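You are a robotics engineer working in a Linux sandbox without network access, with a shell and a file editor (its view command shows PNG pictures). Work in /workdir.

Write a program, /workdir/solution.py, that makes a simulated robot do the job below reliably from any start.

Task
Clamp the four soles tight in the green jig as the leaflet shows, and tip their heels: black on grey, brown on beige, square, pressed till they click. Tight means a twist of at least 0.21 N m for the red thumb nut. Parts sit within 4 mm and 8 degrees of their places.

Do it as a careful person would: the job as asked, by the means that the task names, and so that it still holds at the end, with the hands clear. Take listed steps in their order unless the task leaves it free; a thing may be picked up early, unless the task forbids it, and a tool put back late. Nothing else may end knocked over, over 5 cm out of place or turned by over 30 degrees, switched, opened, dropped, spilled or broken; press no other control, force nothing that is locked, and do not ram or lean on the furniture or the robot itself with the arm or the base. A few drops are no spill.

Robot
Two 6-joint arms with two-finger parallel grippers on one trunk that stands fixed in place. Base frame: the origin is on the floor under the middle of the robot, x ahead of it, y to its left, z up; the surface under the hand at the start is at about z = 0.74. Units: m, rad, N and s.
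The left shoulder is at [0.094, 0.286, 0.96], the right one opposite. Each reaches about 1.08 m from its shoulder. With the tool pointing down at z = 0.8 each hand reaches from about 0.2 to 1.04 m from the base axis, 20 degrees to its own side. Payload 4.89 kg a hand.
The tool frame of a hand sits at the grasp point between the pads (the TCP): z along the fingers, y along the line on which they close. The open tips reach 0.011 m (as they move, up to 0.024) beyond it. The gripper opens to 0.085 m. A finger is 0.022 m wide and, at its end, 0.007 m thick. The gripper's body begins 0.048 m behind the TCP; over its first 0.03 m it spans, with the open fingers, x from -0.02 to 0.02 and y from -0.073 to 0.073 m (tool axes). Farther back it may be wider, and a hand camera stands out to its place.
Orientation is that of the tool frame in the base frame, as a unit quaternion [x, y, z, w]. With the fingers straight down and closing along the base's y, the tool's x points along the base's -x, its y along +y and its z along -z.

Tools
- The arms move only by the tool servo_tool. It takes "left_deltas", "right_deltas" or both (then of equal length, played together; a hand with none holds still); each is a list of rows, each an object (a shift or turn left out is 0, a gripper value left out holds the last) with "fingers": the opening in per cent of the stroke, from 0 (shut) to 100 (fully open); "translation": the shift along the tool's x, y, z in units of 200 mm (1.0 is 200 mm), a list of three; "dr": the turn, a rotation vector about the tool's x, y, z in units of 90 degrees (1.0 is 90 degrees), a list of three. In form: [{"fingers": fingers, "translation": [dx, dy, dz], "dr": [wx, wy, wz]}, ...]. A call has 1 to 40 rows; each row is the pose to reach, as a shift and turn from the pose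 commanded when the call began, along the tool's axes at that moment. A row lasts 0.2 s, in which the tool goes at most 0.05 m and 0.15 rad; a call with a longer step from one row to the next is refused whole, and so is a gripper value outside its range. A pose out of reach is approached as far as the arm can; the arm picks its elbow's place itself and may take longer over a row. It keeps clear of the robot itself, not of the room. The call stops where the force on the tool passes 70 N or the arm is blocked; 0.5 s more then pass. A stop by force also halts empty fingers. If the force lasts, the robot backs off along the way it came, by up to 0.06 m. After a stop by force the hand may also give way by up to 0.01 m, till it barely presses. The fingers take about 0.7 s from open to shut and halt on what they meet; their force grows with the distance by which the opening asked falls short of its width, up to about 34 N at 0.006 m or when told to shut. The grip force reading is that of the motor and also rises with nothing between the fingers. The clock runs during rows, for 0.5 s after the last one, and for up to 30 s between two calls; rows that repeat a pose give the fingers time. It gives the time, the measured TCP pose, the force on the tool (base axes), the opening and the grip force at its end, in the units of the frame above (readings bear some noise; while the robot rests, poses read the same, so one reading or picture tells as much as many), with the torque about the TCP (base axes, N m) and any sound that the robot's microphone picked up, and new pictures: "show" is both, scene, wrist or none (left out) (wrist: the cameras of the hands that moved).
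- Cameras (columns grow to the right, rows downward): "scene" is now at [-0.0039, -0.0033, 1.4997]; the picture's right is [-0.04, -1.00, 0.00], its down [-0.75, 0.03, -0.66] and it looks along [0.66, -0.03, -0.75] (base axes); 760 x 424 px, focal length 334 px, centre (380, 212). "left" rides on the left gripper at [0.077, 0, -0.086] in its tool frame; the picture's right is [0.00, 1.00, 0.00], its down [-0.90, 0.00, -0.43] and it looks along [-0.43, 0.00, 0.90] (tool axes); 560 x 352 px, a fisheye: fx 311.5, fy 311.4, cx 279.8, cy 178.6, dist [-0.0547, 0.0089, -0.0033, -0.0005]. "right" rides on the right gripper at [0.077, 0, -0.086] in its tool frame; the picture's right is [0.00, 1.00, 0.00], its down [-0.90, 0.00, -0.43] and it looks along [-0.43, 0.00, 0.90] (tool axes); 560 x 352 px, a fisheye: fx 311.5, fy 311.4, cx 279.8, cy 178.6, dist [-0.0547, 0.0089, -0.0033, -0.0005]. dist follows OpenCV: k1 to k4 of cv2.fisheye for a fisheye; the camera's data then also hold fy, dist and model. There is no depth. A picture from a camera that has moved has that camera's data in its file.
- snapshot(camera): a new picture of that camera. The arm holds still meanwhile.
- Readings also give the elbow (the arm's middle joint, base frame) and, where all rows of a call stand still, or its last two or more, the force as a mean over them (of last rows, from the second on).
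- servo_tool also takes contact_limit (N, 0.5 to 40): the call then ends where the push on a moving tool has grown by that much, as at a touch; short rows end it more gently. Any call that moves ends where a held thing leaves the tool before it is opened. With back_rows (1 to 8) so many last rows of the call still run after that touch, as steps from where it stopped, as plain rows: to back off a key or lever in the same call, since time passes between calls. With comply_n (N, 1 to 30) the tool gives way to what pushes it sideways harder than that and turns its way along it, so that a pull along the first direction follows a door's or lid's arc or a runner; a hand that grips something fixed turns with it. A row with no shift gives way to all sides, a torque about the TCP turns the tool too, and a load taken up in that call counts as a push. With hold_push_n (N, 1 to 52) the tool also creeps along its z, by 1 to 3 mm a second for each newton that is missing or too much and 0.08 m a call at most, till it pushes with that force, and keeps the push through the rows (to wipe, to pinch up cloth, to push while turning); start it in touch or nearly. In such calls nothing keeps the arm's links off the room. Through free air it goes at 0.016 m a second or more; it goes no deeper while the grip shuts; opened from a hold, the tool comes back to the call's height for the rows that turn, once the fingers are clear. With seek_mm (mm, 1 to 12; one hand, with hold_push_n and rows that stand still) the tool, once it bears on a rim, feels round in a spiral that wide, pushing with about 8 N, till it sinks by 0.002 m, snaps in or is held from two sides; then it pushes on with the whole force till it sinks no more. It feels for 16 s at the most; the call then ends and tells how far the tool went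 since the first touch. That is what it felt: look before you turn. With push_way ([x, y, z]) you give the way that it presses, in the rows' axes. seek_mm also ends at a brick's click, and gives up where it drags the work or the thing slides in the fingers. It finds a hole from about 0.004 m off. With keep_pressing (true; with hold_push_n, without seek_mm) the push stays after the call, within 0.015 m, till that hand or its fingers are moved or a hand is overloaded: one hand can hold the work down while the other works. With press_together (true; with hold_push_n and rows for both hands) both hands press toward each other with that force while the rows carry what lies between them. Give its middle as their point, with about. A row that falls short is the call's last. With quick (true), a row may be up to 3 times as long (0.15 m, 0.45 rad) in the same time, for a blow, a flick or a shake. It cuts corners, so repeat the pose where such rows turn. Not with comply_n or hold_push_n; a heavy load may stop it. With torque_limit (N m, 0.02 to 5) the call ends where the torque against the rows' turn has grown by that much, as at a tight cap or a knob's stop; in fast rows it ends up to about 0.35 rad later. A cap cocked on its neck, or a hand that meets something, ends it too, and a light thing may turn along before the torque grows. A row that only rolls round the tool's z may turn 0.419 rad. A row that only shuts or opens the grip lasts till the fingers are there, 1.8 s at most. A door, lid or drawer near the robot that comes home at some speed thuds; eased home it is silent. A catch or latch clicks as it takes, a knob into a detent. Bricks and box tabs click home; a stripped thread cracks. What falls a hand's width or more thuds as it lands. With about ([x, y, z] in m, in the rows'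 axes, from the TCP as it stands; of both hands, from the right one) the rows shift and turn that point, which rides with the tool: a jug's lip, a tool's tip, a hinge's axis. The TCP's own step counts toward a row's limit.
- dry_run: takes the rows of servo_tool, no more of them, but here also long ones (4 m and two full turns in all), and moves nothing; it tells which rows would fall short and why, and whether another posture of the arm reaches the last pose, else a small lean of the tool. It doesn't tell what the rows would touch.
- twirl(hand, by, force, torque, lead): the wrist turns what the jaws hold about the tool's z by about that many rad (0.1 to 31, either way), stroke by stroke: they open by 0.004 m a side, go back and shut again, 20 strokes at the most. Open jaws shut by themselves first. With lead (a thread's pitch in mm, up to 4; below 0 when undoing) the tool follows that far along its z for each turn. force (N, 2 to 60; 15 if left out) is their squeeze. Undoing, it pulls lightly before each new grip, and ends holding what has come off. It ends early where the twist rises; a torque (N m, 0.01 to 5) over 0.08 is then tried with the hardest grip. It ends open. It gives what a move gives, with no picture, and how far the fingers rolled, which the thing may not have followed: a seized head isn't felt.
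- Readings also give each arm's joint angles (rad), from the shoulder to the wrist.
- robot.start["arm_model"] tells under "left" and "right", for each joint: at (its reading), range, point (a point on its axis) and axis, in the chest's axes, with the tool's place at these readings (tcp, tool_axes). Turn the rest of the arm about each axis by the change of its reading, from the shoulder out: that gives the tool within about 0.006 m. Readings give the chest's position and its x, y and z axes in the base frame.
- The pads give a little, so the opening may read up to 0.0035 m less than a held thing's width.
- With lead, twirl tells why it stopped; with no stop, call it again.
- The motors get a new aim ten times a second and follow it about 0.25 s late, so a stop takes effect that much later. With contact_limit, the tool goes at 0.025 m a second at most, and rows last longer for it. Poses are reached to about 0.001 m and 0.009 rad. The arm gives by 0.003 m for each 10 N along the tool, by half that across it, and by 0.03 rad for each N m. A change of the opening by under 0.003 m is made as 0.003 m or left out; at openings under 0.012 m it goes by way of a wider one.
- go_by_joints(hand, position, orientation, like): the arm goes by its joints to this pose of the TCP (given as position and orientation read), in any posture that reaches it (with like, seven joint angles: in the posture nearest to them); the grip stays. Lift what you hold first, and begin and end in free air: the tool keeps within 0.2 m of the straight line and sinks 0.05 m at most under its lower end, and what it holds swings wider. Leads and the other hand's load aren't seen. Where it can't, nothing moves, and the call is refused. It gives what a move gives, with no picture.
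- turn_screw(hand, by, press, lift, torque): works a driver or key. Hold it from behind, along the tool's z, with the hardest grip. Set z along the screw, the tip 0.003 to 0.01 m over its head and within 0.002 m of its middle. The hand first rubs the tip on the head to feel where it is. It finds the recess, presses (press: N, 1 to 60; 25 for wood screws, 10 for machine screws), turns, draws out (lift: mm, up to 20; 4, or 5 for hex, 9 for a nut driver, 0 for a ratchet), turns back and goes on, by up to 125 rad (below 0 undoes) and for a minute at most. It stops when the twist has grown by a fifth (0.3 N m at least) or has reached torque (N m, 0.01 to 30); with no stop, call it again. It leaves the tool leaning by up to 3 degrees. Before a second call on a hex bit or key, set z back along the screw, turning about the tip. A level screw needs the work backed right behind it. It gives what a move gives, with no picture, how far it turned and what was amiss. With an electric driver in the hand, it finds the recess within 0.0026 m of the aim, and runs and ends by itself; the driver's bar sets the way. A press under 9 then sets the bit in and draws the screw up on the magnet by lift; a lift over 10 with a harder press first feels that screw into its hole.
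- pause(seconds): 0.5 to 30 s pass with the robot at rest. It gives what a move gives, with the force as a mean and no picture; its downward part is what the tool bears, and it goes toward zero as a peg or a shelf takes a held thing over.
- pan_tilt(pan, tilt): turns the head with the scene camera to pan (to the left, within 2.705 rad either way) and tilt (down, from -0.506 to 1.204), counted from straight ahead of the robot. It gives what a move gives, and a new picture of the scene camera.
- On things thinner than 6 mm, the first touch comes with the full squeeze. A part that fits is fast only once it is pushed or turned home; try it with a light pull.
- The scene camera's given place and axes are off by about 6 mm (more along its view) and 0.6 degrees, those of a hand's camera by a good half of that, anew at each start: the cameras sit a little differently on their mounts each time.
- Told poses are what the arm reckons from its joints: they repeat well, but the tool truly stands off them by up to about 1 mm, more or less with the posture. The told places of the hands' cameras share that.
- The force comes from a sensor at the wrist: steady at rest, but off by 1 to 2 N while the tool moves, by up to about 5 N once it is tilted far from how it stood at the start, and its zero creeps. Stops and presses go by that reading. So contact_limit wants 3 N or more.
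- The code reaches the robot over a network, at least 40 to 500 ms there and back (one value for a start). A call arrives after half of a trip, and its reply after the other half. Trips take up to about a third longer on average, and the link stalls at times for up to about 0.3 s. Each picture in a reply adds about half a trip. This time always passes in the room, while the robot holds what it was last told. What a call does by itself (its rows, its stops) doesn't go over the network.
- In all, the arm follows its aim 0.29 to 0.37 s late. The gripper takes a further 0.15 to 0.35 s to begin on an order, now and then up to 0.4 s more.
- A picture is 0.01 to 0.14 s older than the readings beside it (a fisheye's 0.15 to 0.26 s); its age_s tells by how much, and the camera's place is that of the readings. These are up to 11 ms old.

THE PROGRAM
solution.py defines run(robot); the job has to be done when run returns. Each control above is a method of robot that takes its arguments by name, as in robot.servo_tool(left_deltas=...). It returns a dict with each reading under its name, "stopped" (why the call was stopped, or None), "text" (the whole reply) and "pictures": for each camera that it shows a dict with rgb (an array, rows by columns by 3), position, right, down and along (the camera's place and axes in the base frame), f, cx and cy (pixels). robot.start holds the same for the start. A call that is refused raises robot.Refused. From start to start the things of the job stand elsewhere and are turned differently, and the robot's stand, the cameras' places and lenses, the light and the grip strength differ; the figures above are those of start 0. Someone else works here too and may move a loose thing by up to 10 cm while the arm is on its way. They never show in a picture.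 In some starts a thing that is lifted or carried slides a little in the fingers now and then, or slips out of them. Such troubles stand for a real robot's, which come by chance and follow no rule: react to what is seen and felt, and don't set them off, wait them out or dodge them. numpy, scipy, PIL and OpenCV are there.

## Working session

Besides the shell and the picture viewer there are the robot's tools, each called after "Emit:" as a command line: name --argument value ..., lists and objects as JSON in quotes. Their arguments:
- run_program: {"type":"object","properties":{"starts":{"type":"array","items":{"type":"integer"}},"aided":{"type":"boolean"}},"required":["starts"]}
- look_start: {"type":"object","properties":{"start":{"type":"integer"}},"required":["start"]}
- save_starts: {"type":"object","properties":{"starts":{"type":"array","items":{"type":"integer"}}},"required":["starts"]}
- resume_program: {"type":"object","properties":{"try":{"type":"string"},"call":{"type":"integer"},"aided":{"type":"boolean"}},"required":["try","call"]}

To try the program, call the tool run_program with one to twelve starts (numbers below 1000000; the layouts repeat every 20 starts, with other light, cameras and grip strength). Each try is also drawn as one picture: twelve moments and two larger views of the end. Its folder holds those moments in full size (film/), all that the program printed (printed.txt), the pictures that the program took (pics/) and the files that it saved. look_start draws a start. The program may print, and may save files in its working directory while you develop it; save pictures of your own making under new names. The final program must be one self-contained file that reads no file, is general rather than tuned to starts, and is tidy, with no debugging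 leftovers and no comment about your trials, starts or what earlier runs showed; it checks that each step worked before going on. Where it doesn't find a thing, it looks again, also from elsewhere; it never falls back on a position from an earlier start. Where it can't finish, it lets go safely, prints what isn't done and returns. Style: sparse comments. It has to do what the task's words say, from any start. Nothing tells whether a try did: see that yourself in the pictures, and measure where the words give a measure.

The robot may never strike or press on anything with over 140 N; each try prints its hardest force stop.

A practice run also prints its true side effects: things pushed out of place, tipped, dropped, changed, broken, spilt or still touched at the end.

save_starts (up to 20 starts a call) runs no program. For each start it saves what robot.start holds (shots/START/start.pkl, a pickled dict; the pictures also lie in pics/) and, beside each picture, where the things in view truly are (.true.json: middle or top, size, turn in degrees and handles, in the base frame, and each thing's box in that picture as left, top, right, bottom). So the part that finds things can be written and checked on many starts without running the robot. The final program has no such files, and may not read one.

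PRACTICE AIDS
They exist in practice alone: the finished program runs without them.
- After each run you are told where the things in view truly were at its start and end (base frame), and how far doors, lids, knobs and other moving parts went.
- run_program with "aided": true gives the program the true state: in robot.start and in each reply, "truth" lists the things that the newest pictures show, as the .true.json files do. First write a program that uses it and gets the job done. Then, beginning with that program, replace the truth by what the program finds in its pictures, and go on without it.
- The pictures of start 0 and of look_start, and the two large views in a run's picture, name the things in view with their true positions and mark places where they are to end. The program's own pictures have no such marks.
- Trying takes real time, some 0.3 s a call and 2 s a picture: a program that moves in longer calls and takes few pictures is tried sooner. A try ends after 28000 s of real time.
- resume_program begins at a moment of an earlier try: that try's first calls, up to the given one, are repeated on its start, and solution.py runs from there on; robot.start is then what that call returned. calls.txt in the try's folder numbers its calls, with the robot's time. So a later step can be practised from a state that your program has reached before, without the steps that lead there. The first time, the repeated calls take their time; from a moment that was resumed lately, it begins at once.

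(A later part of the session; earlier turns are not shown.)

Emit:
run_program --starts '[650,651,652,653,654,655,656,657,658,659]'

```text
start 650: the program ran to its end; ended at 1537 s after 397 calls; force stops 0; side effects: none; picture: runs/051_start650/film.png
truly, at the start (base frame, m): left grey sandal sole middle [0.618, 0.213, 0.763], turned -178.0 degrees; right grey sandal sole middle [0.636, -0.336, 0.763], turned 178.0 degrees; left beige sandal sole middle [0.618, 0.319, 0.763], turned 179.0 degrees; right beige sandal sole middle [0.556, -0.462, 0.763], turned 170.0 degrees; clamp bar middle [0.806, -0.046, 0.747], turned -89.0 degrees; red thumb nut middle [0.65, 0.41, 0.749], turned 24.0 degrees; red thumb nut middle [0.834, 0.276, 0.749], turned -54.0 degrees; black peg tip middle [0.772, -0.215, 0.748], turned 52.0 degrees; black peg tip middle [0.875, -0.389, 0.748], turned 127.0 degrees; brown peg tip middle [0.856, -0.461, 0.748], turned -115.0 degrees; brown peg tip middle [0.814, -0.183, 0.762], turned -178.0 degrees; water coupling middle [0.645, 0.475, 0.772], turned 90.0 degrees; copper sprue bush middle [0.7, 0.475, 0.762], turned -90.0 degrees; seat core middle [0.55, 0.475, 0.748], turned -90.0 degrees; guide pillar middle [0.765, 0.475, 0.792], turned -90.0 degrees; drilled holder middle [0.705, 0.475, 0.753], turned -90.0 degrees
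truly, at the end (base frame, m): left grey sandal sole middle [0.618, 0.093, 0.775], turned 180.0 degrees; right grey sandal sole middle [0.618, -0.004, 0.775], turned -180.0 degrees; left beige sandal sole middle [0.619, -0.096, 0.775], turned 179.0 degrees; right beige sandal sole middle [0.619, -0.194, 0.775], turned 180.0 degrees; clamp bar middle [0.658, -0.05, 0.773], turned -90.0 degrees; red thumb nut middle [0.658, -0.145, 0.789], turned -41.0 degrees; red thumb nut middle [0.658, 0.045, 0.789], turned -57.0 degrees; black peg tip middle [0.723, -0.003, 0.794], turned 90.0 degrees; black peg tip middle [0.723, 0.092, 0.794], turned 1.0 degrees; brown peg tip middle [0.725, -0.098, 0.794], turned -90.0 degrees; brown peg tip middle [0.725, -0.193, 0.794], turned -175.0 degrees; cavity block middle [0.55, 0.552, 0.766], turned -90.0 degrees; brass thumb nut middle [0.53, 0.64, 0.749], turned 90.0 degrees; core pin middle [0.53, 0.715, 0.758], turned -90.0 degrees; seat core middle [0.55, 0.475, 0.748], turned -90.0 degrees; cavity block middle [0.65, 0.552, 0.766], turned 90.0 degrees
Trying to put the clamp bar in its place: the clamp bar slipped out.
Trying to set a black tip on the left grey sole: the black tip slipped out.
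The soles are clamped and the heels are tipped.

start 651: the program ran to its end; ended at 1438 s after 385 calls; force stops 0; side effects: none; picture: runs/051_start651/film.png
truly, at the start (base frame, m): left grey sandal sole middle [0.701, 0.365, 0.763], turned -179.0 degrees; right grey sandal sole middle [0.696, -0.164, 0.763], turned 179.0 degrees; left beige sandal sole middle [0.74, 0.508, 0.763], turned 1.0 degrees; right beige sandal sole middle [0.718, -0.268, 0.763], turned -179.0 degrees; clamp bar middle [0.902, 0.132, 0.747], turned -92.0 degrees; red thumb nut middle [0.902, 0.4, 0.749], turned 18.0 degrees; red thumb nut middle [0.899, 0.341, 0.749], turned 84.0 degrees; black peg tip middle [0.91, 0.098, 0.762], turned 8.0 degrees; black peg tip middle [0.987, -0.242, 0.748], turned -3.0 degrees; brown peg tip middle [0.846, 0.061, 0.76], turned -127.0 degrees; brown peg tip middle [0.749, -0.344, 0.748], turned -119.0 degrees; water coupling middle [0.745, 0.625, 0.772], turned 90.0 degrees; seat core middle [0.65, 0.625, 0.748], turned -90.0 degrees; copper sprue bush middle [0.8, 0.625, 0.762], turned -90.0 degrees; drilled holder middle [0.805, 0.625, 0.753], turned -90.0 degrees; cavity block middle [0.65, 0.702, 0.766], turned -90.0 degrees
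truly, at the end (base frame, m): left grey sandal sole middle [0.718, 0.243, 0.775], turned 180.0 degrees; right grey sandal sole middle [0.718, 0.146, 0.775], turned -180.0 degrees; left beige sandal sole middle [0.718, 0.053, 0.775], turned -180.0 degrees; right beige sandal sole middle [0.718, -0.044, 0.775], turned 180.0 degrees; clamp bar middle [0.757, 0.099, 0.773], turned -90.0 degrees; red thumb nut middle [0.758, 0.195, 0.789], turned 17.0 degrees; red thumb nut middle [0.758, 0.005, 0.789], turned 63.0 degrees; black peg tip middle [0.824, 0.148, 0.794], turned 0.0 degrees; black peg tip middle [0.824, 0.242, 0.794], turned 0.0 degrees; brown peg tip middle [0.824, 0.053, 0.794], turned 0.0 degrees; brown peg tip middle [0.824, -0.043, 0.794], turned -90.0 degrees; seat core middle [0.65, 0.625, 0.748], turned -90.0 degrees; cavity block middle [0.65, 0.702, 0.766], turned -90.0 degrees; brass thumb nut middle [0.63, 0.79, 0.749], turned 90.0 degrees; water coupling middle [0.745, 0.625, 0.772], turned 90.0 degrees; cavity block middle [0.75, 0.702, 0.766], turned 90.0 degrees
The soles are clamped and the heels are tipped.

start 652: the program ran to its end; ended at 1596 s after 399 calls; force stops 0; side effects: none; picture: runs/051_start652/film.png
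truly, at the start (base frame, m): left grey sandal sole middle [0.718, 0.413, 0.763], turned -178.0 degrees; right grey sandal sole middle [0.718, -0.113, 0.763], turned 179.0 degrees; left beige sandal sole middle [0.718, 0.519, 0.763], turned 179.0 degrees; right beige sandal sole middle [0.638, -0.249, 0.763], turned 177.0 degrees; clamp bar middle [0.9, 0.15, 0.747], turned -90.0 degrees; red thumb nut middle [0.964, 0.457, 0.749], turned -153.0 degrees; red thumb nut middle [0.726, 0.599, 0.749], turned 90.0 degrees; black peg tip middle [0.809, 0.071, 0.76], turned -97.0 degrees; black peg tip middle [0.739, 0.161, 0.76], turned -86.0 degrees; brown peg tip middle [0.954, -0.099, 0.748], turned -128.0 degrees; brown peg tip middle [0.669, -0.002, 0.76], turned 158.0 degrees; seat core middle [0.65, 0.675, 0.748], turned -90.0 degrees; water coupling middle [0.745, 0.675, 0.772], turned 90.0 degrees; cavity block middle [0.65, 0.752, 0.766], turned -90.0 degrees
truly, at the end (base frame, m): left grey sandal sole middle [0.719, 0.294, 0.775], turned 180.0 degrees; right grey sandal sole middle [0.719, 0.196, 0.775], turned 180.0 degrees; left beige sandal sole middle [0.718, 0.104, 0.775], turned -180.0 degrees; right beige sandal sole middle [0.718, 0.007, 0.775], turned -180.0 degrees; clamp bar middle [0.758, 0.149, 0.773], turned -90.0 degrees; red thumb nut middle [0.758, 0.245, 0.789], turned -174.0 degrees; red thumb nut middle [0.758, 0.055, 0.789], turned 41.0 degrees; black peg tip middle [0.824, 0.197, 0.794], turned 88.0 degrees; black peg tip middle [0.825, 0.293, 0.794], turned -90.0 degrees; brown peg tip middle [0.824, 0.008, 0.794], turned 180.0 degrees; brown peg tip middle [0.824, 0.103, 0.794], turned -180.0 degrees; seat core middle [0.65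, 0.675, 0.748], turned -90.0 degrees; cavity block middle [0.65, 0.752, 0.766], turned -90.0 degrees; water coupling middle [0.745, 0.675, 0.772], turned 90.0 degrees; cavity block middle [0.75, 0.752, 0.766], turned 90.0 degrees; copper sprue bush middle [0.8, 0.675, 0.762], turned -90.0 degrees
Trying to move the black tip aside: the black tip wasn't caught.
The soles are clamped and the heels are tipped.

start 653: the program ran to its end; ended at 1349 s after 360 calls; force stops 0; side effects: none; picture: runs/051_start653/film.png
truly, at the start (base frame, m): left grey sandal sole middle [0.613, 0.339, 0.763], turned 178.0 degrees; right grey sandal sole middle [0.608, -0.207, 0.763], turned 177.0 degrees; left beige sandal sole middle [0.698, 0.463, 0.763], turned 5.0 degrees; right beige sandal sole middle [0.632, -0.351, 0.763], turned -5.0 degrees; clamp bar middle [0.851, 0.032, 0.747], turned -90.0 degrees; red thumb nut middle [0.888, 0.412, 0.749], turned 134.0 degrees; red thumb nut middle [0.884, 0.353, 0.749], turned 95.0 degrees; black peg tip middle [0.831, -0.37, 0.748], turned 59.0 degrees; black peg tip middle [0.84, -0.059, 0.762], turned 136.0 degrees; brown peg tip middle [0.931, -0.196, 0.76], turned -25.0 degrees; brown peg tip middle [0.881, -0.287, 0.748], turned -85.0 degrees; water coupling middle [0.695, 0.575, 0.772], turned 90.0 degrees; guide pillar middle [0.815, 0.575, 0.792], turned -90.0 degrees; copper sprue bush middle [0.75, 0.575, 0.762], turned -90.0 degrees; drilled holder middle [0.755, 0.575, 0.753], turned -90.0 degrees; seat core middle [0.6, 0.575, 0.748], turned -90.0 degrees
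truly, at the end (base frame, m): left grey sandal sole middle [0.669, 0.194, 0.775], turned -180.0 degrees; right grey sandal sole middle [0.669, 0.097, 0.775], turned -180.0 degrees; left beige sandal sole middle [0.668, 0.003, 0.775], turned 180.0 degrees; right beige sandal sole middle [0.669, -0.094, 0.775], turned -180.0 degrees; clamp bar middle [0.708, 0.05, 0.773], turned -90.0 degrees; red thumb nut middle [0.708, 0.145, 0.789], turned 126.0 degrees; red thumb nut middle [0.708, -0.045, 0.789], turned 75.0 degrees; black peg tip middle [0.774, 0.193, 0.794], turned 91.0 degrees; black peg tip middle [0.775, 0.098, 0.794], turned -180.0 degrees; brown peg tip middle [0.774, 0.002, 0.794], turned -90.0 degrees; cavity block middle [0.6, 0.652, 0.766], turned -90.0 degrees; seat core middle [0.6, 0.575, 0.748], turned -90.0 degrees; brass thumb nut middle [0.58, 0.74, 0.749], turned 90.0 degrees; water coupling middle [0.695, 0.575, 0.772], turned 90.0 degrees; cavity block middle [0.7, 0.652, 0.766], turned 90.0 degrees; copper sprue bush middle [0.75, 0.575, 0.762], turned -90.0 degrees
Trying to put the right grey sole in its place: the right grey sole slipped out.
The soles are clamped and the heels are tipped.

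start 654: the program ran to its end; ended at 1561 s after 399 calls; force stops 0; side effects: none; picture: runs/051_start654/film.png
truly, at the start (base frame, m): left grey sandal sole middle [0.618, 0.213, 0.763], turned -178.0 degrees; right grey sandal sole middle [0.609, -0.315, 0.763], turned 177.0 degrees; left beige sandal sole middle [0.604, 0.351, 0.763], turned -164.0 degrees; right beige sandal sole middle [0.624, -0.452, 0.763], turned 4.0 degrees; clamp bar middle [0.8, -0.05, 0.747], turned -90.0 degrees; red thumb nut middle [0.87, 0.397, 0.749], turned 43.0 degrees; red thumb nut middle [0.907, 0.225, 0.749], turned 144.0 degrees; black peg tip middle [0.714, -0.148, 0.76], turned -174.0 degrees; black peg tip middle [0.592, -0.199, 0.76], turned -58.0 degrees; brown peg tip middle [0.81, -0.069, 0.762], turned 79.0 degrees; brown peg tip middle [0.858, -0.42, 0.748], turned -126.0 degrees; water coupling middle [0.645, 0.475, 0.772], turned 90.0 degrees; seat core middle [0.55, 0.475, 0.748], turned -90.0 degrees; copper sprue bush middle [0.7, 0.475, 0.762], turned -90.0 degrees; guide pillar middle [0.765, 0.475, 0.792], turned -90.0 degrees; drilled holder middle [0.705, 0.475, 0.753], turned -90.0 degrees
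truly, at the end (base frame, m): left grey sandal sole middle [0.618, 0.094, 0.775], turned -180.0 degrees; right grey sandal sole middle [0.618, -0.004, 0.775], turned -180.0 degrees; left beige sandal sole middle [0.618, -0.096, 0.775], turned -180.0 degrees; right beige sandal sole middle [0.619, -0.194, 0.775], turned 180.0 degrees; clamp bar middle [0.657, -0.05, 0.773], turned -90.0 degrees; red thumb nut middle [0.658, 0.045, 0.789], turned 15.0 degrees; red thumb nut middle [0.658, -0.145, 0.789], turned -174.0 degrees; black peg tip middle [0.723, 0.093, 0.794], turned -90.0 degrees; black peg tip middle [0.723, -0.003, 0.794], turned -89.0 degrees; brown peg tip middle [0.725, -0.193, 0.794], turned 90.0 degrees; brown peg tip middle [0.723, -0.096, 0.794], turned -90.0 degrees; brass thumb nut middle [0.53, 0.64, 0.749], turned 90.0 degrees; cavity block middle [0.55, 0.552, 0.766], turned -90.0 degrees; core pin middle [0.53, 0.715, 0.758], turned -90.0 degrees; seat core middle [0.55, 0.475, 0.748], turned -90.0 degrees; cavity block middle [0.65, 0.552, 0.766], turned 90.0 degrees
The soles are clamped and the heels are tipped.

start 655: the program ran to its end; ended at 1446 s after 362 calls; force stops 0; side effects: none; picture: runs/051_start655/film.png
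truly, at the start (base frame, m): left grey sandal sole middle [0.591, 0.128, 0.763], turned 173.0 degrees; right grey sandal sole middle [0.609, -0.406, 0.763], turned 178.0 degrees; left beige sandal sole middle [0.566, 0.265, 0.763], turned 1.0 degrees; right beige sandal sole middle [0.553, -0.524, 0.763], turned 177.0 degrees; clamp bar middle [0.797, -0.082, 0.747], turned 95.0 degrees; red thumb nut middle [0.897, 0.16, 0.749], turned 134.0 degrees; red thumb nut middle [0.805, 0.279, 0.749], turned 90.0 degrees; black peg tip middle [0.671, -0.197, 0.76], turned 153.0 degrees; black peg tip middle [0.727, -0.224, 0.76], turned 96.0 degrees; brown peg tip middle [0.901, -0.534, 0.748], turned -34.0 degrees; brown peg tip middle [0.777, -0.283, 0.748], turned 178.0 degrees; water coupling middle [0.645, 0.375, 0.772], turned 90.0 degrees; tip holder middle [0.805, -0.465, 0.753], turned -90.0 degrees; tipping leaflet middle [0.937, -0.15, 0.873], turned -90.0 degrees; guide pillar middle [0.765, 0.375, 0.792], turned -90.0 degrees; copper sprue bush middle [0.7, 0.375, 0.762], turned -90.0 degrees
truly, at the end (base frame, m): left grey sandal sole middle [0.618, -0.007, 0.775], turned 180.0 degrees; right grey sandal sole middle [0.618, -0.103, 0.775], turned -179.0 degrees; left beige sandal sole middle [0.619, -0.196, 0.775], turned 179.0 degrees; right beige sandal sole middle [0.619, -0.294, 0.775], turned -180.0 degrees; clamp bar middle [0.658, -0.15, 0.773], turned 90.0 degrees; red thumb nut middle [0.658, -0.245, 0.789], turned 119.0 degrees; red thumb nut middle [0.658, -0.055, 0.789], turned 69.0 degrees; black peg tip middle [0.724, -0.008, 0.794], turned -180.0 degrees; black peg tip middle [0.724, -0.101, 0.794], turned 90.0 degrees; brown peg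 tip middle [0.725, -0.198, 0.794], turned -180.0 degrees; core pin middle [0.53, 0.615, 0.758], turned -90.0 degrees; brass thumb nut middle [0.53, 0.54, 0.749], turned 90.0 degrees; cavity block middle [0.55, 0.452, 0.766], turned -90.0 degrees; cavity block middle [0.65, 0.452, 0.766], turned 90.0 degrees; seat core middle [0.55, 0.375, 0.748], turned -90.0 degrees; water coupling middle [0.645, 0.375, 0.772], turned 90.0 degrees
The soles are clamped and the heels are tipped.

start 656: the program ran to its end; ended at 1338 s after 333 calls; force stops 0; side effects: none; picture: runs/051_start656/film.png
truly, at the start (base frame, m): left grey sandal sole middle [0.709, 0.218, 0.763], turned 180.0 degrees; right grey sandal sole middle [0.722, -0.305, 0.763], turned 179.0 degrees; left beige sandal sole middle [0.725, 0.349, 0.763], turned 6.0 degrees; right beige sandal sole middle [0.722, -0.423, 0.763], turned -174.0 degrees; clamp bar middle [0.9, -0.032, 0.747], turned -89.0 degrees; red thumb nut middle [1.004, 0.27, 0.749], turned -75.0 degrees; red thumb nut middle [0.967, 0.209, 0.749], turned 154.0 degrees; black peg tip middle [0.959, -0.476, 0.748], turned 153.0 degrees; black peg tip middle [0.914, -0.41, 0.76], turned -147.0 degrees; brown peg tip middle [0.893, -0.507, 0.748], turned 64.0 degrees; brown peg tip middle [0.853, -0.107, 0.76], turned 130.0 degrees
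truly, at the end (base frame, m): left grey sandal sole middle [0.719, 0.094, 0.775], turned 180.0 degrees; right grey sandal sole middle [0.718, -0.004, 0.775], turned 180.0 degrees; left beige sandal sole middle [0.719, -0.097, 0.775], turned -180.0 degrees; right beige sandal sole middle [0.718, -0.194, 0.775], turned 180.0 degrees; clamp bar middle [0.757, -0.051, 0.773], turned -90.0 degrees; red thumb nut middle [0.758, -0.145, 0.789], turned -103.0 degrees; red thumb nut middle [0.758, 0.045, 0.789], turned 152.0 degrees; black peg tip middle [0.824, -0.004, 0.794], turned -179.0 degrees; black peg tip middle [0.824, 0.092, 0.794], turned 180.0 degrees; brown peg tip middle [0.825, -0.098, 0.794], turned -180.0 degrees; brass thumb nut middle [0.63, 0.64, 0.749], turned 90.0 degrees; cavity block middle [0.65, 0.552, 0.766], turned -90.0 degrees; core pin middle [0.63, 0.715, 0.758], turned -90.0 degrees; seat core middle [0.65, 0.475, 0.748], turned -90.0 degrees; cavity block middle [0.75, 0.552, 0.766], turned 90.0 degrees
The soles are clamped and the heels are tipped.

start 657: the program ran to its end; ended at 3236 s after 663 calls; force stops 0; side effects: none; picture: runs/051_start657/film.png
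truly, at the start (base frame, m): left grey sandal sole middle [0.62, 0.319, 0.763], turned 179.0 degrees; right grey sandal sole middle [0.607, -0.212, 0.763], turned 179.0 degrees; left beige sandal sole middle [0.575, 0.447, 0.763], turned 176.0 degrees; right beige sandal sole middle [0.557, -0.347, 0.763], turned 179.0 degrees; clamp bar middle [0.801, 0.074, 0.747], turned -87.0 degrees; red thumb nut middle [0.782, 0.396, 0.749], turned 11.0 degrees; red thumb nut middle [0.892, 0.467, 0.749], turned -102.0 degrees; black peg tip middle [0.861, -0.394, 0.748], turned -47.0 degrees; black peg tip middle [0.854, -0.289, 0.748], turned 4.0 degrees; brown peg tip middle [0.81, -0.036, 0.762], turned -19.0 degrees; brown peg tip middle [0.599, 0.015, 0.76], turned 132.0 degrees; water coupling middle [0.645, 0.575, 0.772], turned 90.0 degrees; copper sprue bush middle [0.7, 0.575, 0.762], turned -90.0 degrees; seat core middle [0.55, 0.575, 0.748], turned -90.0 degrees; guide pillar middle [0.765, 0.575, 0.792], turned -90.0 degrees; drilled holder middle [0.705, 0.575, 0.753], turned -90.0 degrees
truly, at the end (base frame, m): left grey sandal sole middle [0.618, 0.194, 0.775], turned 180.0 degrees; right grey sandal sole middle [0.618, 0.096, 0.775], turned 180.0 degrees; left beige sandal sole middle [0.619, 0.004, 0.775], turned 180.0 degrees; right beige sandal sole middle [0.618, -0.093, 0.775], turned -179.0 degrees; clamp bar middle [0.658, 0.051, 0.773], turned -90.0 degrees; red thumb nut middle [0.658, 0.145, 0.789], turned 4.0 degrees; red thumb nut middle [0.658, -0.045, 0.789], turned -113.0 degrees; black peg tip middle [0.723, 0.097, 0.794], turned 0.0 degrees; brown peg tip middle [0.724, -0.091, 0.794], turned 0.0 degrees; brown peg tip middle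 [0.725, 0.003, 0.794], turned 91.0 degrees; cavity block middle [0.55, 0.652, 0.766], turned -90.0 degrees; seat core middle [0.55, 0.575, 0.748], turned -90.0 degrees; brass thumb nut middle [0.53, 0.74, 0.749], turned 90.0 degrees; water coupling middle [0.645, 0.575, 0.772], turned 90.0 degrees; cavity block middle [0.65, 0.652, 0.766], turned 90.0 degrees; core pin middle [0.53, 0.815, 0.758], turned -90.0 degrees
Trying to set a black tip on the left grey sole: the black tip slipped out.
Trying to set a black tip on the left grey sole: the black tip is not to be made out.
Trying to set a black tip on the left grey sole: the black tip is gone.
Trying to set a black tip on the left grey sole: the black tip is not to be made out.
Trying to set a black tip on the left grey sole: the black tip is not to be made out.
Trying to set a black tip on the left grey sole: the black tip is gone.
Trying to set a black tip on the left grey sole: the black tip is not to be made out.
Trying to set a black tip on the left grey sole: the black tip is not to be made out.
Trying to set a black tip on the left grey sole: the black tip is gone.
Trying to set a black tip on the left grey sole: the black tip wasn't caught.
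Trying to set a black tip on the left grey sole: the black tip is not to be made out.
Trying to set a black tip on the left grey sole: the black tip is not to be made out.
Not done: set a black tip on the left grey sole.

start 658: the program ran to its end; ended at 1511 s after 414 calls; force stops 0; side effects: none; picture: runs/051_start658/film.png
truly, at the start (base frame, m): left grey sandal sole middle [0.594, 0.214, 0.763], turned -178.0 degrees; right grey sandal sole middle [0.618, -0.313, 0.763], turned 179.0 degrees; left beige sandal sole middle [0.514, 0.369, 0.763], turned -3.0 degrees; right beige sandal sole middle [0.507, -0.442, 0.763], turned 3.0 degrees; clamp bar middle [0.801, -0.037, 0.747], turned -91.0 degrees; red thumb nut middle [0.911, 0.211, 0.749], turned -138.0 degrees; red thumb nut middle [0.766, 0.28, 0.749], turned 25.0 degrees; black peg tip middle [0.717, -0.137, 0.76], turned 93.0 degrees; black peg tip middle [0.665, -0.121, 0.76], turned -12.0 degrees; brown peg tip middle [0.869, -0.403, 0.748], turned -34.0 degrees; brown peg tip middle [0.815, -0.244, 0.748], turned -46.0 degrees; water coupling middle [0.645, 0.475, 0.772], turned 90.0 degrees; seat core middle [0.55, 0.475, 0.748], turned -90.0 degrees; copper sprue bush middle [0.7, 0.475, 0.762], turned -90.0 degrees; guide pillar middle [0.765, 0.475, 0.792], turned -90.0 degrees; drilled holder middle [0.705, 0.475, 0.753], turned -90.0 degrees
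truly, at the end (base frame, m): left grey sandal sole middle [0.619, 0.093, 0.775], turned -180.0 degrees; right grey sandal sole middle [0.619, -0.004, 0.775], turned 180.0 degrees; left beige sandal sole middle [0.618, -0.096, 0.775], turned -180.0 degrees; right beige sandal sole middle [0.618, -0.194, 0.775], turned 180.0 degrees; clamp bar middle [0.658, -0.051, 0.773], turned -90.0 degrees; red thumb nut middle [0.658, -0.145, 0.789], turned -133.0 degrees; red thumb nut middle [0.658, 0.045, 0.789], turned 3.0 degrees; black peg tip middle [0.725, 0.092, 0.794], turned 180.0 degrees; black peg tip middle [0.725, -0.003, 0.794], turned 89.0 degrees; brown peg tip middle [0.723, -0.097, 0.794], turned 1.0 degrees; cavity block middle [0.55, 0.552, 0.766], turned -90.0 degrees; brass thumb nut middle [0.53, 0.64, 0.749], turned 90.0 degrees; core pin middle [0.53, 0.715, 0.758], turned -90.0 degrees; seat core middle [0.55, 0.475, 0.748], turned -90.0 degrees; cavity block middle [0.65, 0.552, 0.766], turned 90.0 degrees; copper sprue bush middle [0.7, 0.475, 0.762], turned -90.0 degrees
Trying to move the black tip aside: the black tip slipped out.
Trying to put the left beige sole in its place: the left beige sole slipped out.
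Trying to put the right beige sole in its place: the right beige sole slipped out.
The soles are clamped and the heels are tipped.

start 659: the program ran to its end; ended at 1398 s after 351 calls; force stops 0; side effects: none; picture: runs/051_start659/film.png
truly, at the start (base frame, m): left grey sandal sole middle [0.668, 0.213, 0.763], turned -178.0 degrees; right grey sandal sole middle [0.633, -0.314, 0.763], turned 179.0 degrees; left beige sandal sole middle [0.578, 0.355, 0.763], turned -178.0 degrees; right beige sandal sole middle [0.583, -0.442, 0.763], turned -172.0 degrees; clamp bar middle [0.845, -0.008, 0.747], turned -92.0 degrees; red thumb nut middle [0.76, 0.353, 0.749], turned 29.0 degrees; red thumb nut middle [0.898, 0.248, 0.749], turned 128.0 degrees; black peg tip middle [0.732, -0.046, 0.76], turned -151.0 degrees; black peg tip middle [0.811, -0.496, 0.76], turned -62.0 degrees; brown peg tip middle [0.807, -0.341, 0.748], turned -147.0 degrees; brown peg tip middle [0.78, -0.147, 0.76], turned 60.0 degrees; water coupling middle [0.695, 0.475, 0.772], turned 90.0 degrees; seat core middle [0.6, 0.475, 0.748], turned -90.0 degrees; copper sprue bush middle [0.75, 0.475, 0.762], turned -90.0 degrees; guide pillar middle [0.815, 0.475, 0.792], turned -90.0 degrees; drilled holder middle [0.755, 0.475, 0.753], turned -90.0 degrees
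truly, at the end (base frame, m): left grey sandal sole middle [0.668, 0.093, 0.775], turned 180.0 degrees; right grey sandal sole middle [0.669, -0.004, 0.775], turned 180.0 degrees; left beige sandal sole middle [0.668, -0.096, 0.775], turned -180.0 degrees; right beige sandal sole middle [0.669, -0.194, 0.775], turned 180.0 degrees; clamp bar middle [0.707, -0.05, 0.773], turned -90.0 degrees; red thumb nut middle [0.708, -0.145, 0.789], turned 10.0 degrees; red thumb nut middle [0.708, 0.045, 0.789], turned 126.0 degrees; black peg tip middle [0.774, 0.092, 0.794], turned -179.0 degrees; black peg tip middle [0.774, -0.003, 0.794], turned 0.0 degrees; brown peg tip middle [0.773, -0.096, 0.794], turned 91.0 degrees; brass thumb nut middle [0.58, 0.64, 0.749], turned 90.0 degrees; cavity block middle [0.6, 0.552, 0.766], turned -90.0 degrees; core pin middle [0.58, 0.715, 0.758], turned -90.0 degrees; seat core middle [0.6, 0.475, 0.748], turned -90.0 degrees; cavity block middle [0.7, 0.552, 0.766], turned 90.0 degrees; copper sprue bush middle [0.75, 0.475, 0.762], turned -90.0 degrees
The soles are clamped and the heels are tipped.
```

```bash
cd /workdir && export OMP_NUM_THREADS=1 OPENBLAS_NUM_THREADS=1 && cat dev/lastpics.py && python3 dev/lastpics.py 051_start653 051_start655 051_start656 051_start658 051_start659; cmp solution.py bak/solution_051.py && echo same; ls runs | tail -15
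```

```text
import sys,glob,cv2,numpy as np
ims=[]
for r in sys.argv[1:]:
    f=sorted(glob.glob('/workdir/runs/%s/pics/*_right.png'%r)+glob.glob('/workdir/runs/%s/pics/*_left.png'%r))[-1]
    im=cv2.rotate(cv2.imread(f),cv2.ROTATE_180); cv2.putText(im,r+' '+f.split('/')[-1],(5,18),0,.55,(0,255,255),2); ims.append(im)
while len(ims)%2: ims.append(ims[0]*0)
cv2.imwrite('/workdir/v/last.png',np.vstack([np.hstack(ims[i:i+2]) for i in range(0,len(ims),2)]))
same
049_start646
049_start647
049_start648
049_start649
050_start640
051_start650
051_start651
051_start652
051_start653
051_start654
051_start655
051_start656
051_start657
051_start658
051_start659
```

```bash
cd /workdir && cat runs/051_start657/printed.txt; ls runs/051_start657; ls runs/051_start657/pics | wc -l; wc -l runs/051_start657/calls.txt
```

```text
Trying to set a black tip on the left grey sole: the black tip slipped out.
Trying to set a black tip on the left grey sole: the black tip is not to be made out.
Trying to set a black tip on the left grey sole: the black tip is gone.
Trying to set a black tip on the left grey sole: the black tip is not to be made out.
Trying to set a black tip on the left grey sole: the black tip is not to be made out.
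Trying to set a black tip on the left grey sole: the black tip is gone.
Trying to set a black tip on the left grey sole: the black tip is not to be made out.
Trying to set a black tip on the left grey sole: the black tip is not to be made out.
Trying to set a black tip on the left grey sole: the black tip is gone.
Trying to set a black tip on the left grey sole: the black tip wasn't caught.
Trying to set a black tip on the left grey sole: the black tip is not to be made out.
Trying to set a black tip on the left grey sole: the black tip is not to be made out.
Not done: set a black tip on the left grey sole.
calls.txt
film
film.png
pics
printed.txt
solution.py
752
663 runs/051_start657/calls.txt
```

View /workdir/v/last.png

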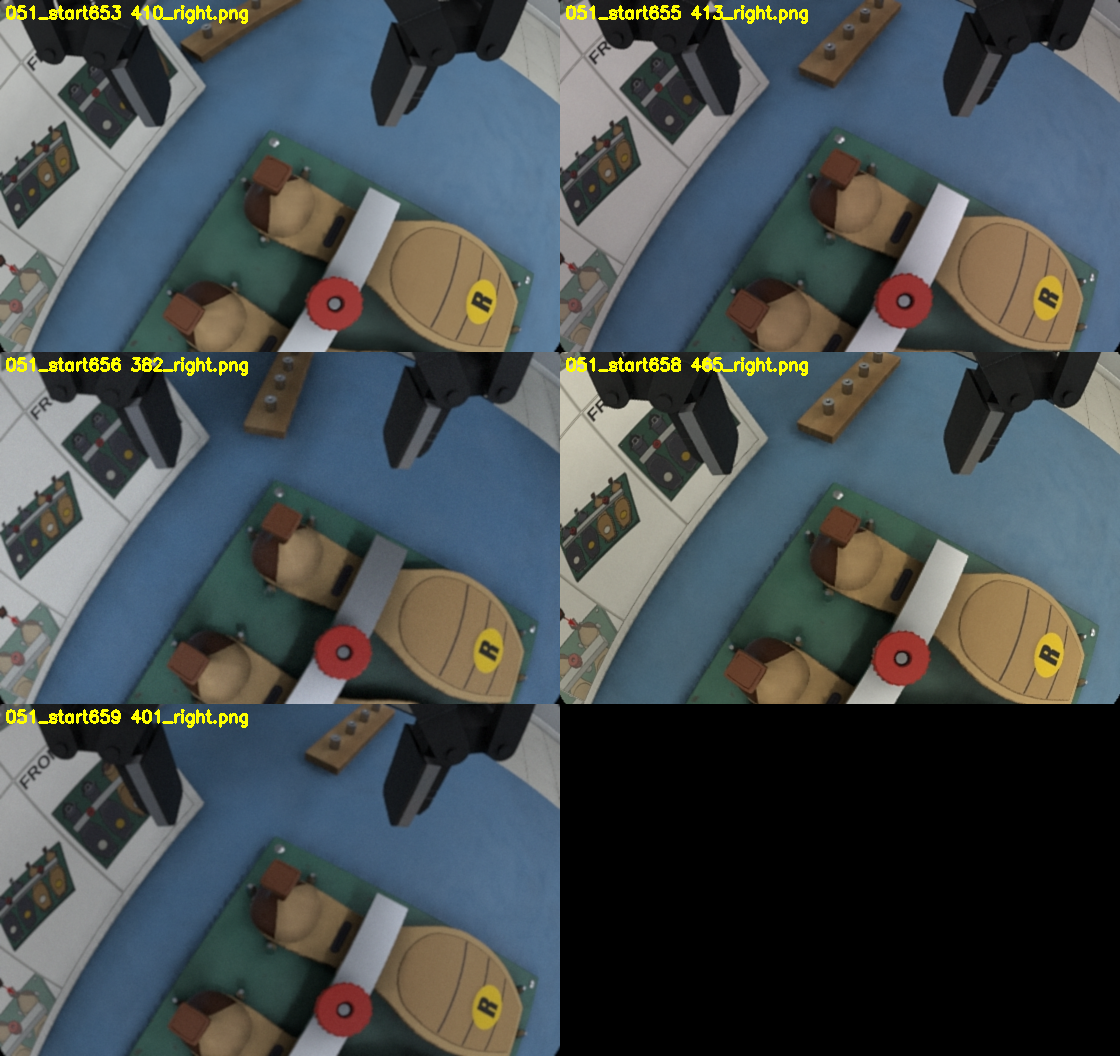

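View /workdir/runs/051_start657/film.png

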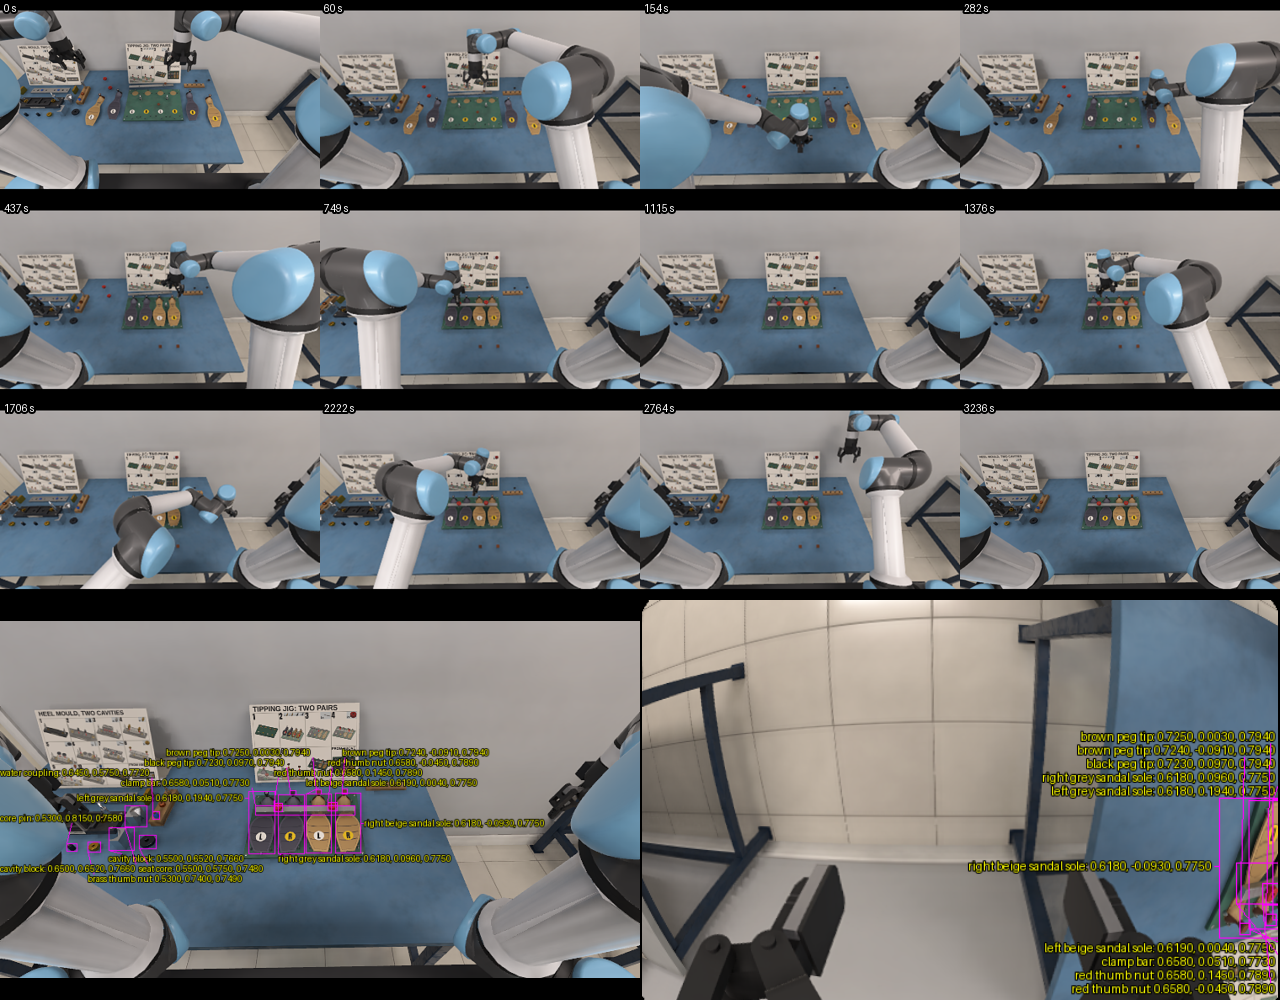

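```bash
cd /workdir
sed -n 225,420p runs/051_start657/calls.txt | cut -c1-170
```

```text
225 1002.9 s servo_tool
226 1005.5 s servo_tool
227 1009.2 s servo_tool
228 1013.2 s servo_tool
229 1014.5 s servo_tool
230 1015.7 s servo_tool
231 1017.0 s servo_tool
232 1019.8 s servo_tool
233 1021.1 s servo_tool
234 1022.4 s servo_tool
235 1035.3 s twirl
236 1036.4 s servo_tool
237 1037.7 s servo_tool
238 1040.0 s servo_tool
239 1043.8 s servo_tool
240 1050.1 s servo_tool
241 1056.5 s servo_tool
242 1060.2 s servo_tool
243 1065.7 s servo_tool
244 1069.1 s servo_tool
245 1072.5 s servo_tool
246 1073.8 s servo_tool
247 1075.0 s servo_tool
248 1076.3 s servo_tool
249 1079.3 s servo_tool
250 1080.8 s servo_tool
251 1082.1 s servo_tool
252 1086.7 s servo_tool
253 1087.8 s servo_tool
254 1089.2 s servo_tool
255 1092.2 s servo_tool
256 1096.5 s servo_tool
257 1102.4 s servo_tool
258 1114.9 s servo_tool
259 1120.2 s servo_tool
260 1123.8 s servo_tool
261 1127.4 s servo_tool
262 1131.1 s servo_tool
263 1136.9 s servo_tool
264 1141.1 s servo_tool
265 1148.6 s servo_tool
266 1158.7 s servo_tool
267 1162.4 s servo_tool
268 1169.8 s servo_tool
269 1174.0 s servo_tool
270 1181.6 s servo_tool
271 1194.9 s servo_tool
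272 1204.3 s servo_tool
273 1205.8 s servo_tool
274 1213.5 s servo_tool
275 1217.7 s servo_tool
276 1225.0 s servo_tool
277 1234.3 s servo_tool
278 1237.3 s servo_tool
279 1241.6 s servo_tool
280 1245.8 s servo_tool
281 1253.4 s servo_tool
282 1263.0 s servo_tool
283 1265.9 s servo_tool
284 1272.0 s servo_tool
285 1276.2 s servo_tool
286 1283.7 s servo_tool
287 1298.0 s servo_tool
288 1304.3 s servo_tool
289 1308.2 s servo_tool
290 1313.9 s servo_tool
291 1317.2 s servo_tool
292 1322.2 s servo_tool
293 1326.3 s servo_tool
294 1332.3 s servo_tool
295 1344.2 s servo_tool
296 1348.0 s servo_tool
297 1352.6 s servo_tool
298 1356.8 s servo_tool
299 1362.9 s servo_tool
300 1372.4 s servo_tool
301 1375.8 s servo_tool
302 1380.0 s servo_tool
303 1384.2 s servo_tool
304 1390.2 s servo_tool
305 1403.9 s servo_tool
306 1408.8 s servo_tool
307 1413.6 s servo_tool
308 1420.2 s servo_tool
309 1424.9 s servo_tool
310 1428.6 s servo_tool
311 1431.9 s servo_tool
312 1434.9 s servo_tool
313 1437.9 s servo_tool
314 1442.3 s servo_tool
315 1447.0 s servo_tool
316 1452.4 s servo_tool
317 1457.1 s servo_tool
318 1463.7 s servo_tool
319 1468.3 s servo_tool
320 1472.1 s servo_tool
321 1475.5 s servo_tool
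322 1478.5 s servo_tool
323 1481.4 s servo_tool
324 1485.8 s servo_tool
325 1511.2 s servo_tool
326 1514.6 s servo_tool
327 1518.3 s servo_tool
328 1521.7 s servo_tool
329 1532.3 s servo_tool
330 1541.6 s servo_tool
331 1542.7 s servo_tool
332 1547.0 s servo_tool
333 1551.2 s servo_tool
334 1557.2 s servo_tool
335 1567.6 s servo_tool
336 1577.1 s servo_tool
337 1578.5 s servo_tool
338 1584.8 s servo_tool
339 1589.0 s servo_tool
340 1595.1 s servo_tool
341 1606.6 s servo_tool
342 1611.1 s servo_tool
343 1614.8 s servo_tool
344 1618.3 s servo_tool
345 1622.0 s servo_tool
346 1626.7 s servo_tool
347 1631.0 s servo_tool
348 1638.5 s servo_tool
349 1646.2 s servo_tool
350 1650.0 s servo_tool
351 1653.5 s servo_tool
352 1657.8 s servo_tool
353 1665.4 s servo_tool
354 1675.0 s servo_tool
355 1678.8 s servo_tool
356 1683.4 s servo_tool
357 1687.6 s servo_tool
358 1695.2 s servo_tool
359 1705.7 s servo_tool
360 1708.7 s servo_tool
361 1714.6 s servo_tool
362 1718.8 s servo_tool
363 1726.4 s servo_tool
364 1735.5 s servo_tool
365 1738.4 s servo_tool
366 1743.3 s servo_tool
367 1747.5 s servo_tool
368 1755.2 s servo_tool
369 1765.1 s servo_tool
370 1768.0 s servo_tool
371 1773.6 s servo_tool
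372 1777.8 s servo_tool
373 1785.4 s servo_tool
374 1796.4 s servo_tool
375 1799.4 s servo_tool
376 1806.3 s servo_tool
377 1810.6 s servo_tool
378 1818.2 s servo_tool
379 1830.5 s servo_tool
380 1833.4 s servo_tool
381 1842.0 s servo_tool
382 1846.3 s servo_tool
383 1853.7 s servo_tool
384 1863.0 s servo_tool
385 1867.8 s servo_tool
386 1874.4 s servo_tool
387 1879.0 s servo_tool
388 1882.9 s servo_tool
389 1886.3 s servo_tool
390 1889.4 s servo_tool
391 1892.5 s servo_tool
392 1896.9 s servo_tool
393 1901.6 s servo_tool
394 1907.2 s servo_tool
395 1911.9 s servo_tool
396 1918.6 s servo_tool
397 1923.3 s servo_tool
398 1927.1 s servo_tool
399 1930.5 s servo_tool
400 1933.6 s servo_tool
401 1936.7 s servo_tool
402 1941.1 s servo_tool
403 1971.3 s servo_tool
404 1974.7 s servo_tool
405 1979.8 s servo_tool
406 1983.3 s servo_tool
407 1988.8 s servo_tool
408 1993.0 s servo_tool
409 1999.0 s servo_tool
410 2008.5 s servo_tool
411 2012.5 s servo_tool
412 2020.2 s servo_tool
413 2024.5 s servo_tool
414 2030.5 s servo_tool
415 2043.1 s servo_tool
416 2052.3 s servo_tool
417 2053.8 s servo_tool
418 2062.0 s servo_tool
419 2066.1 s servo_tool
420 2072.1 s servo_tool
```

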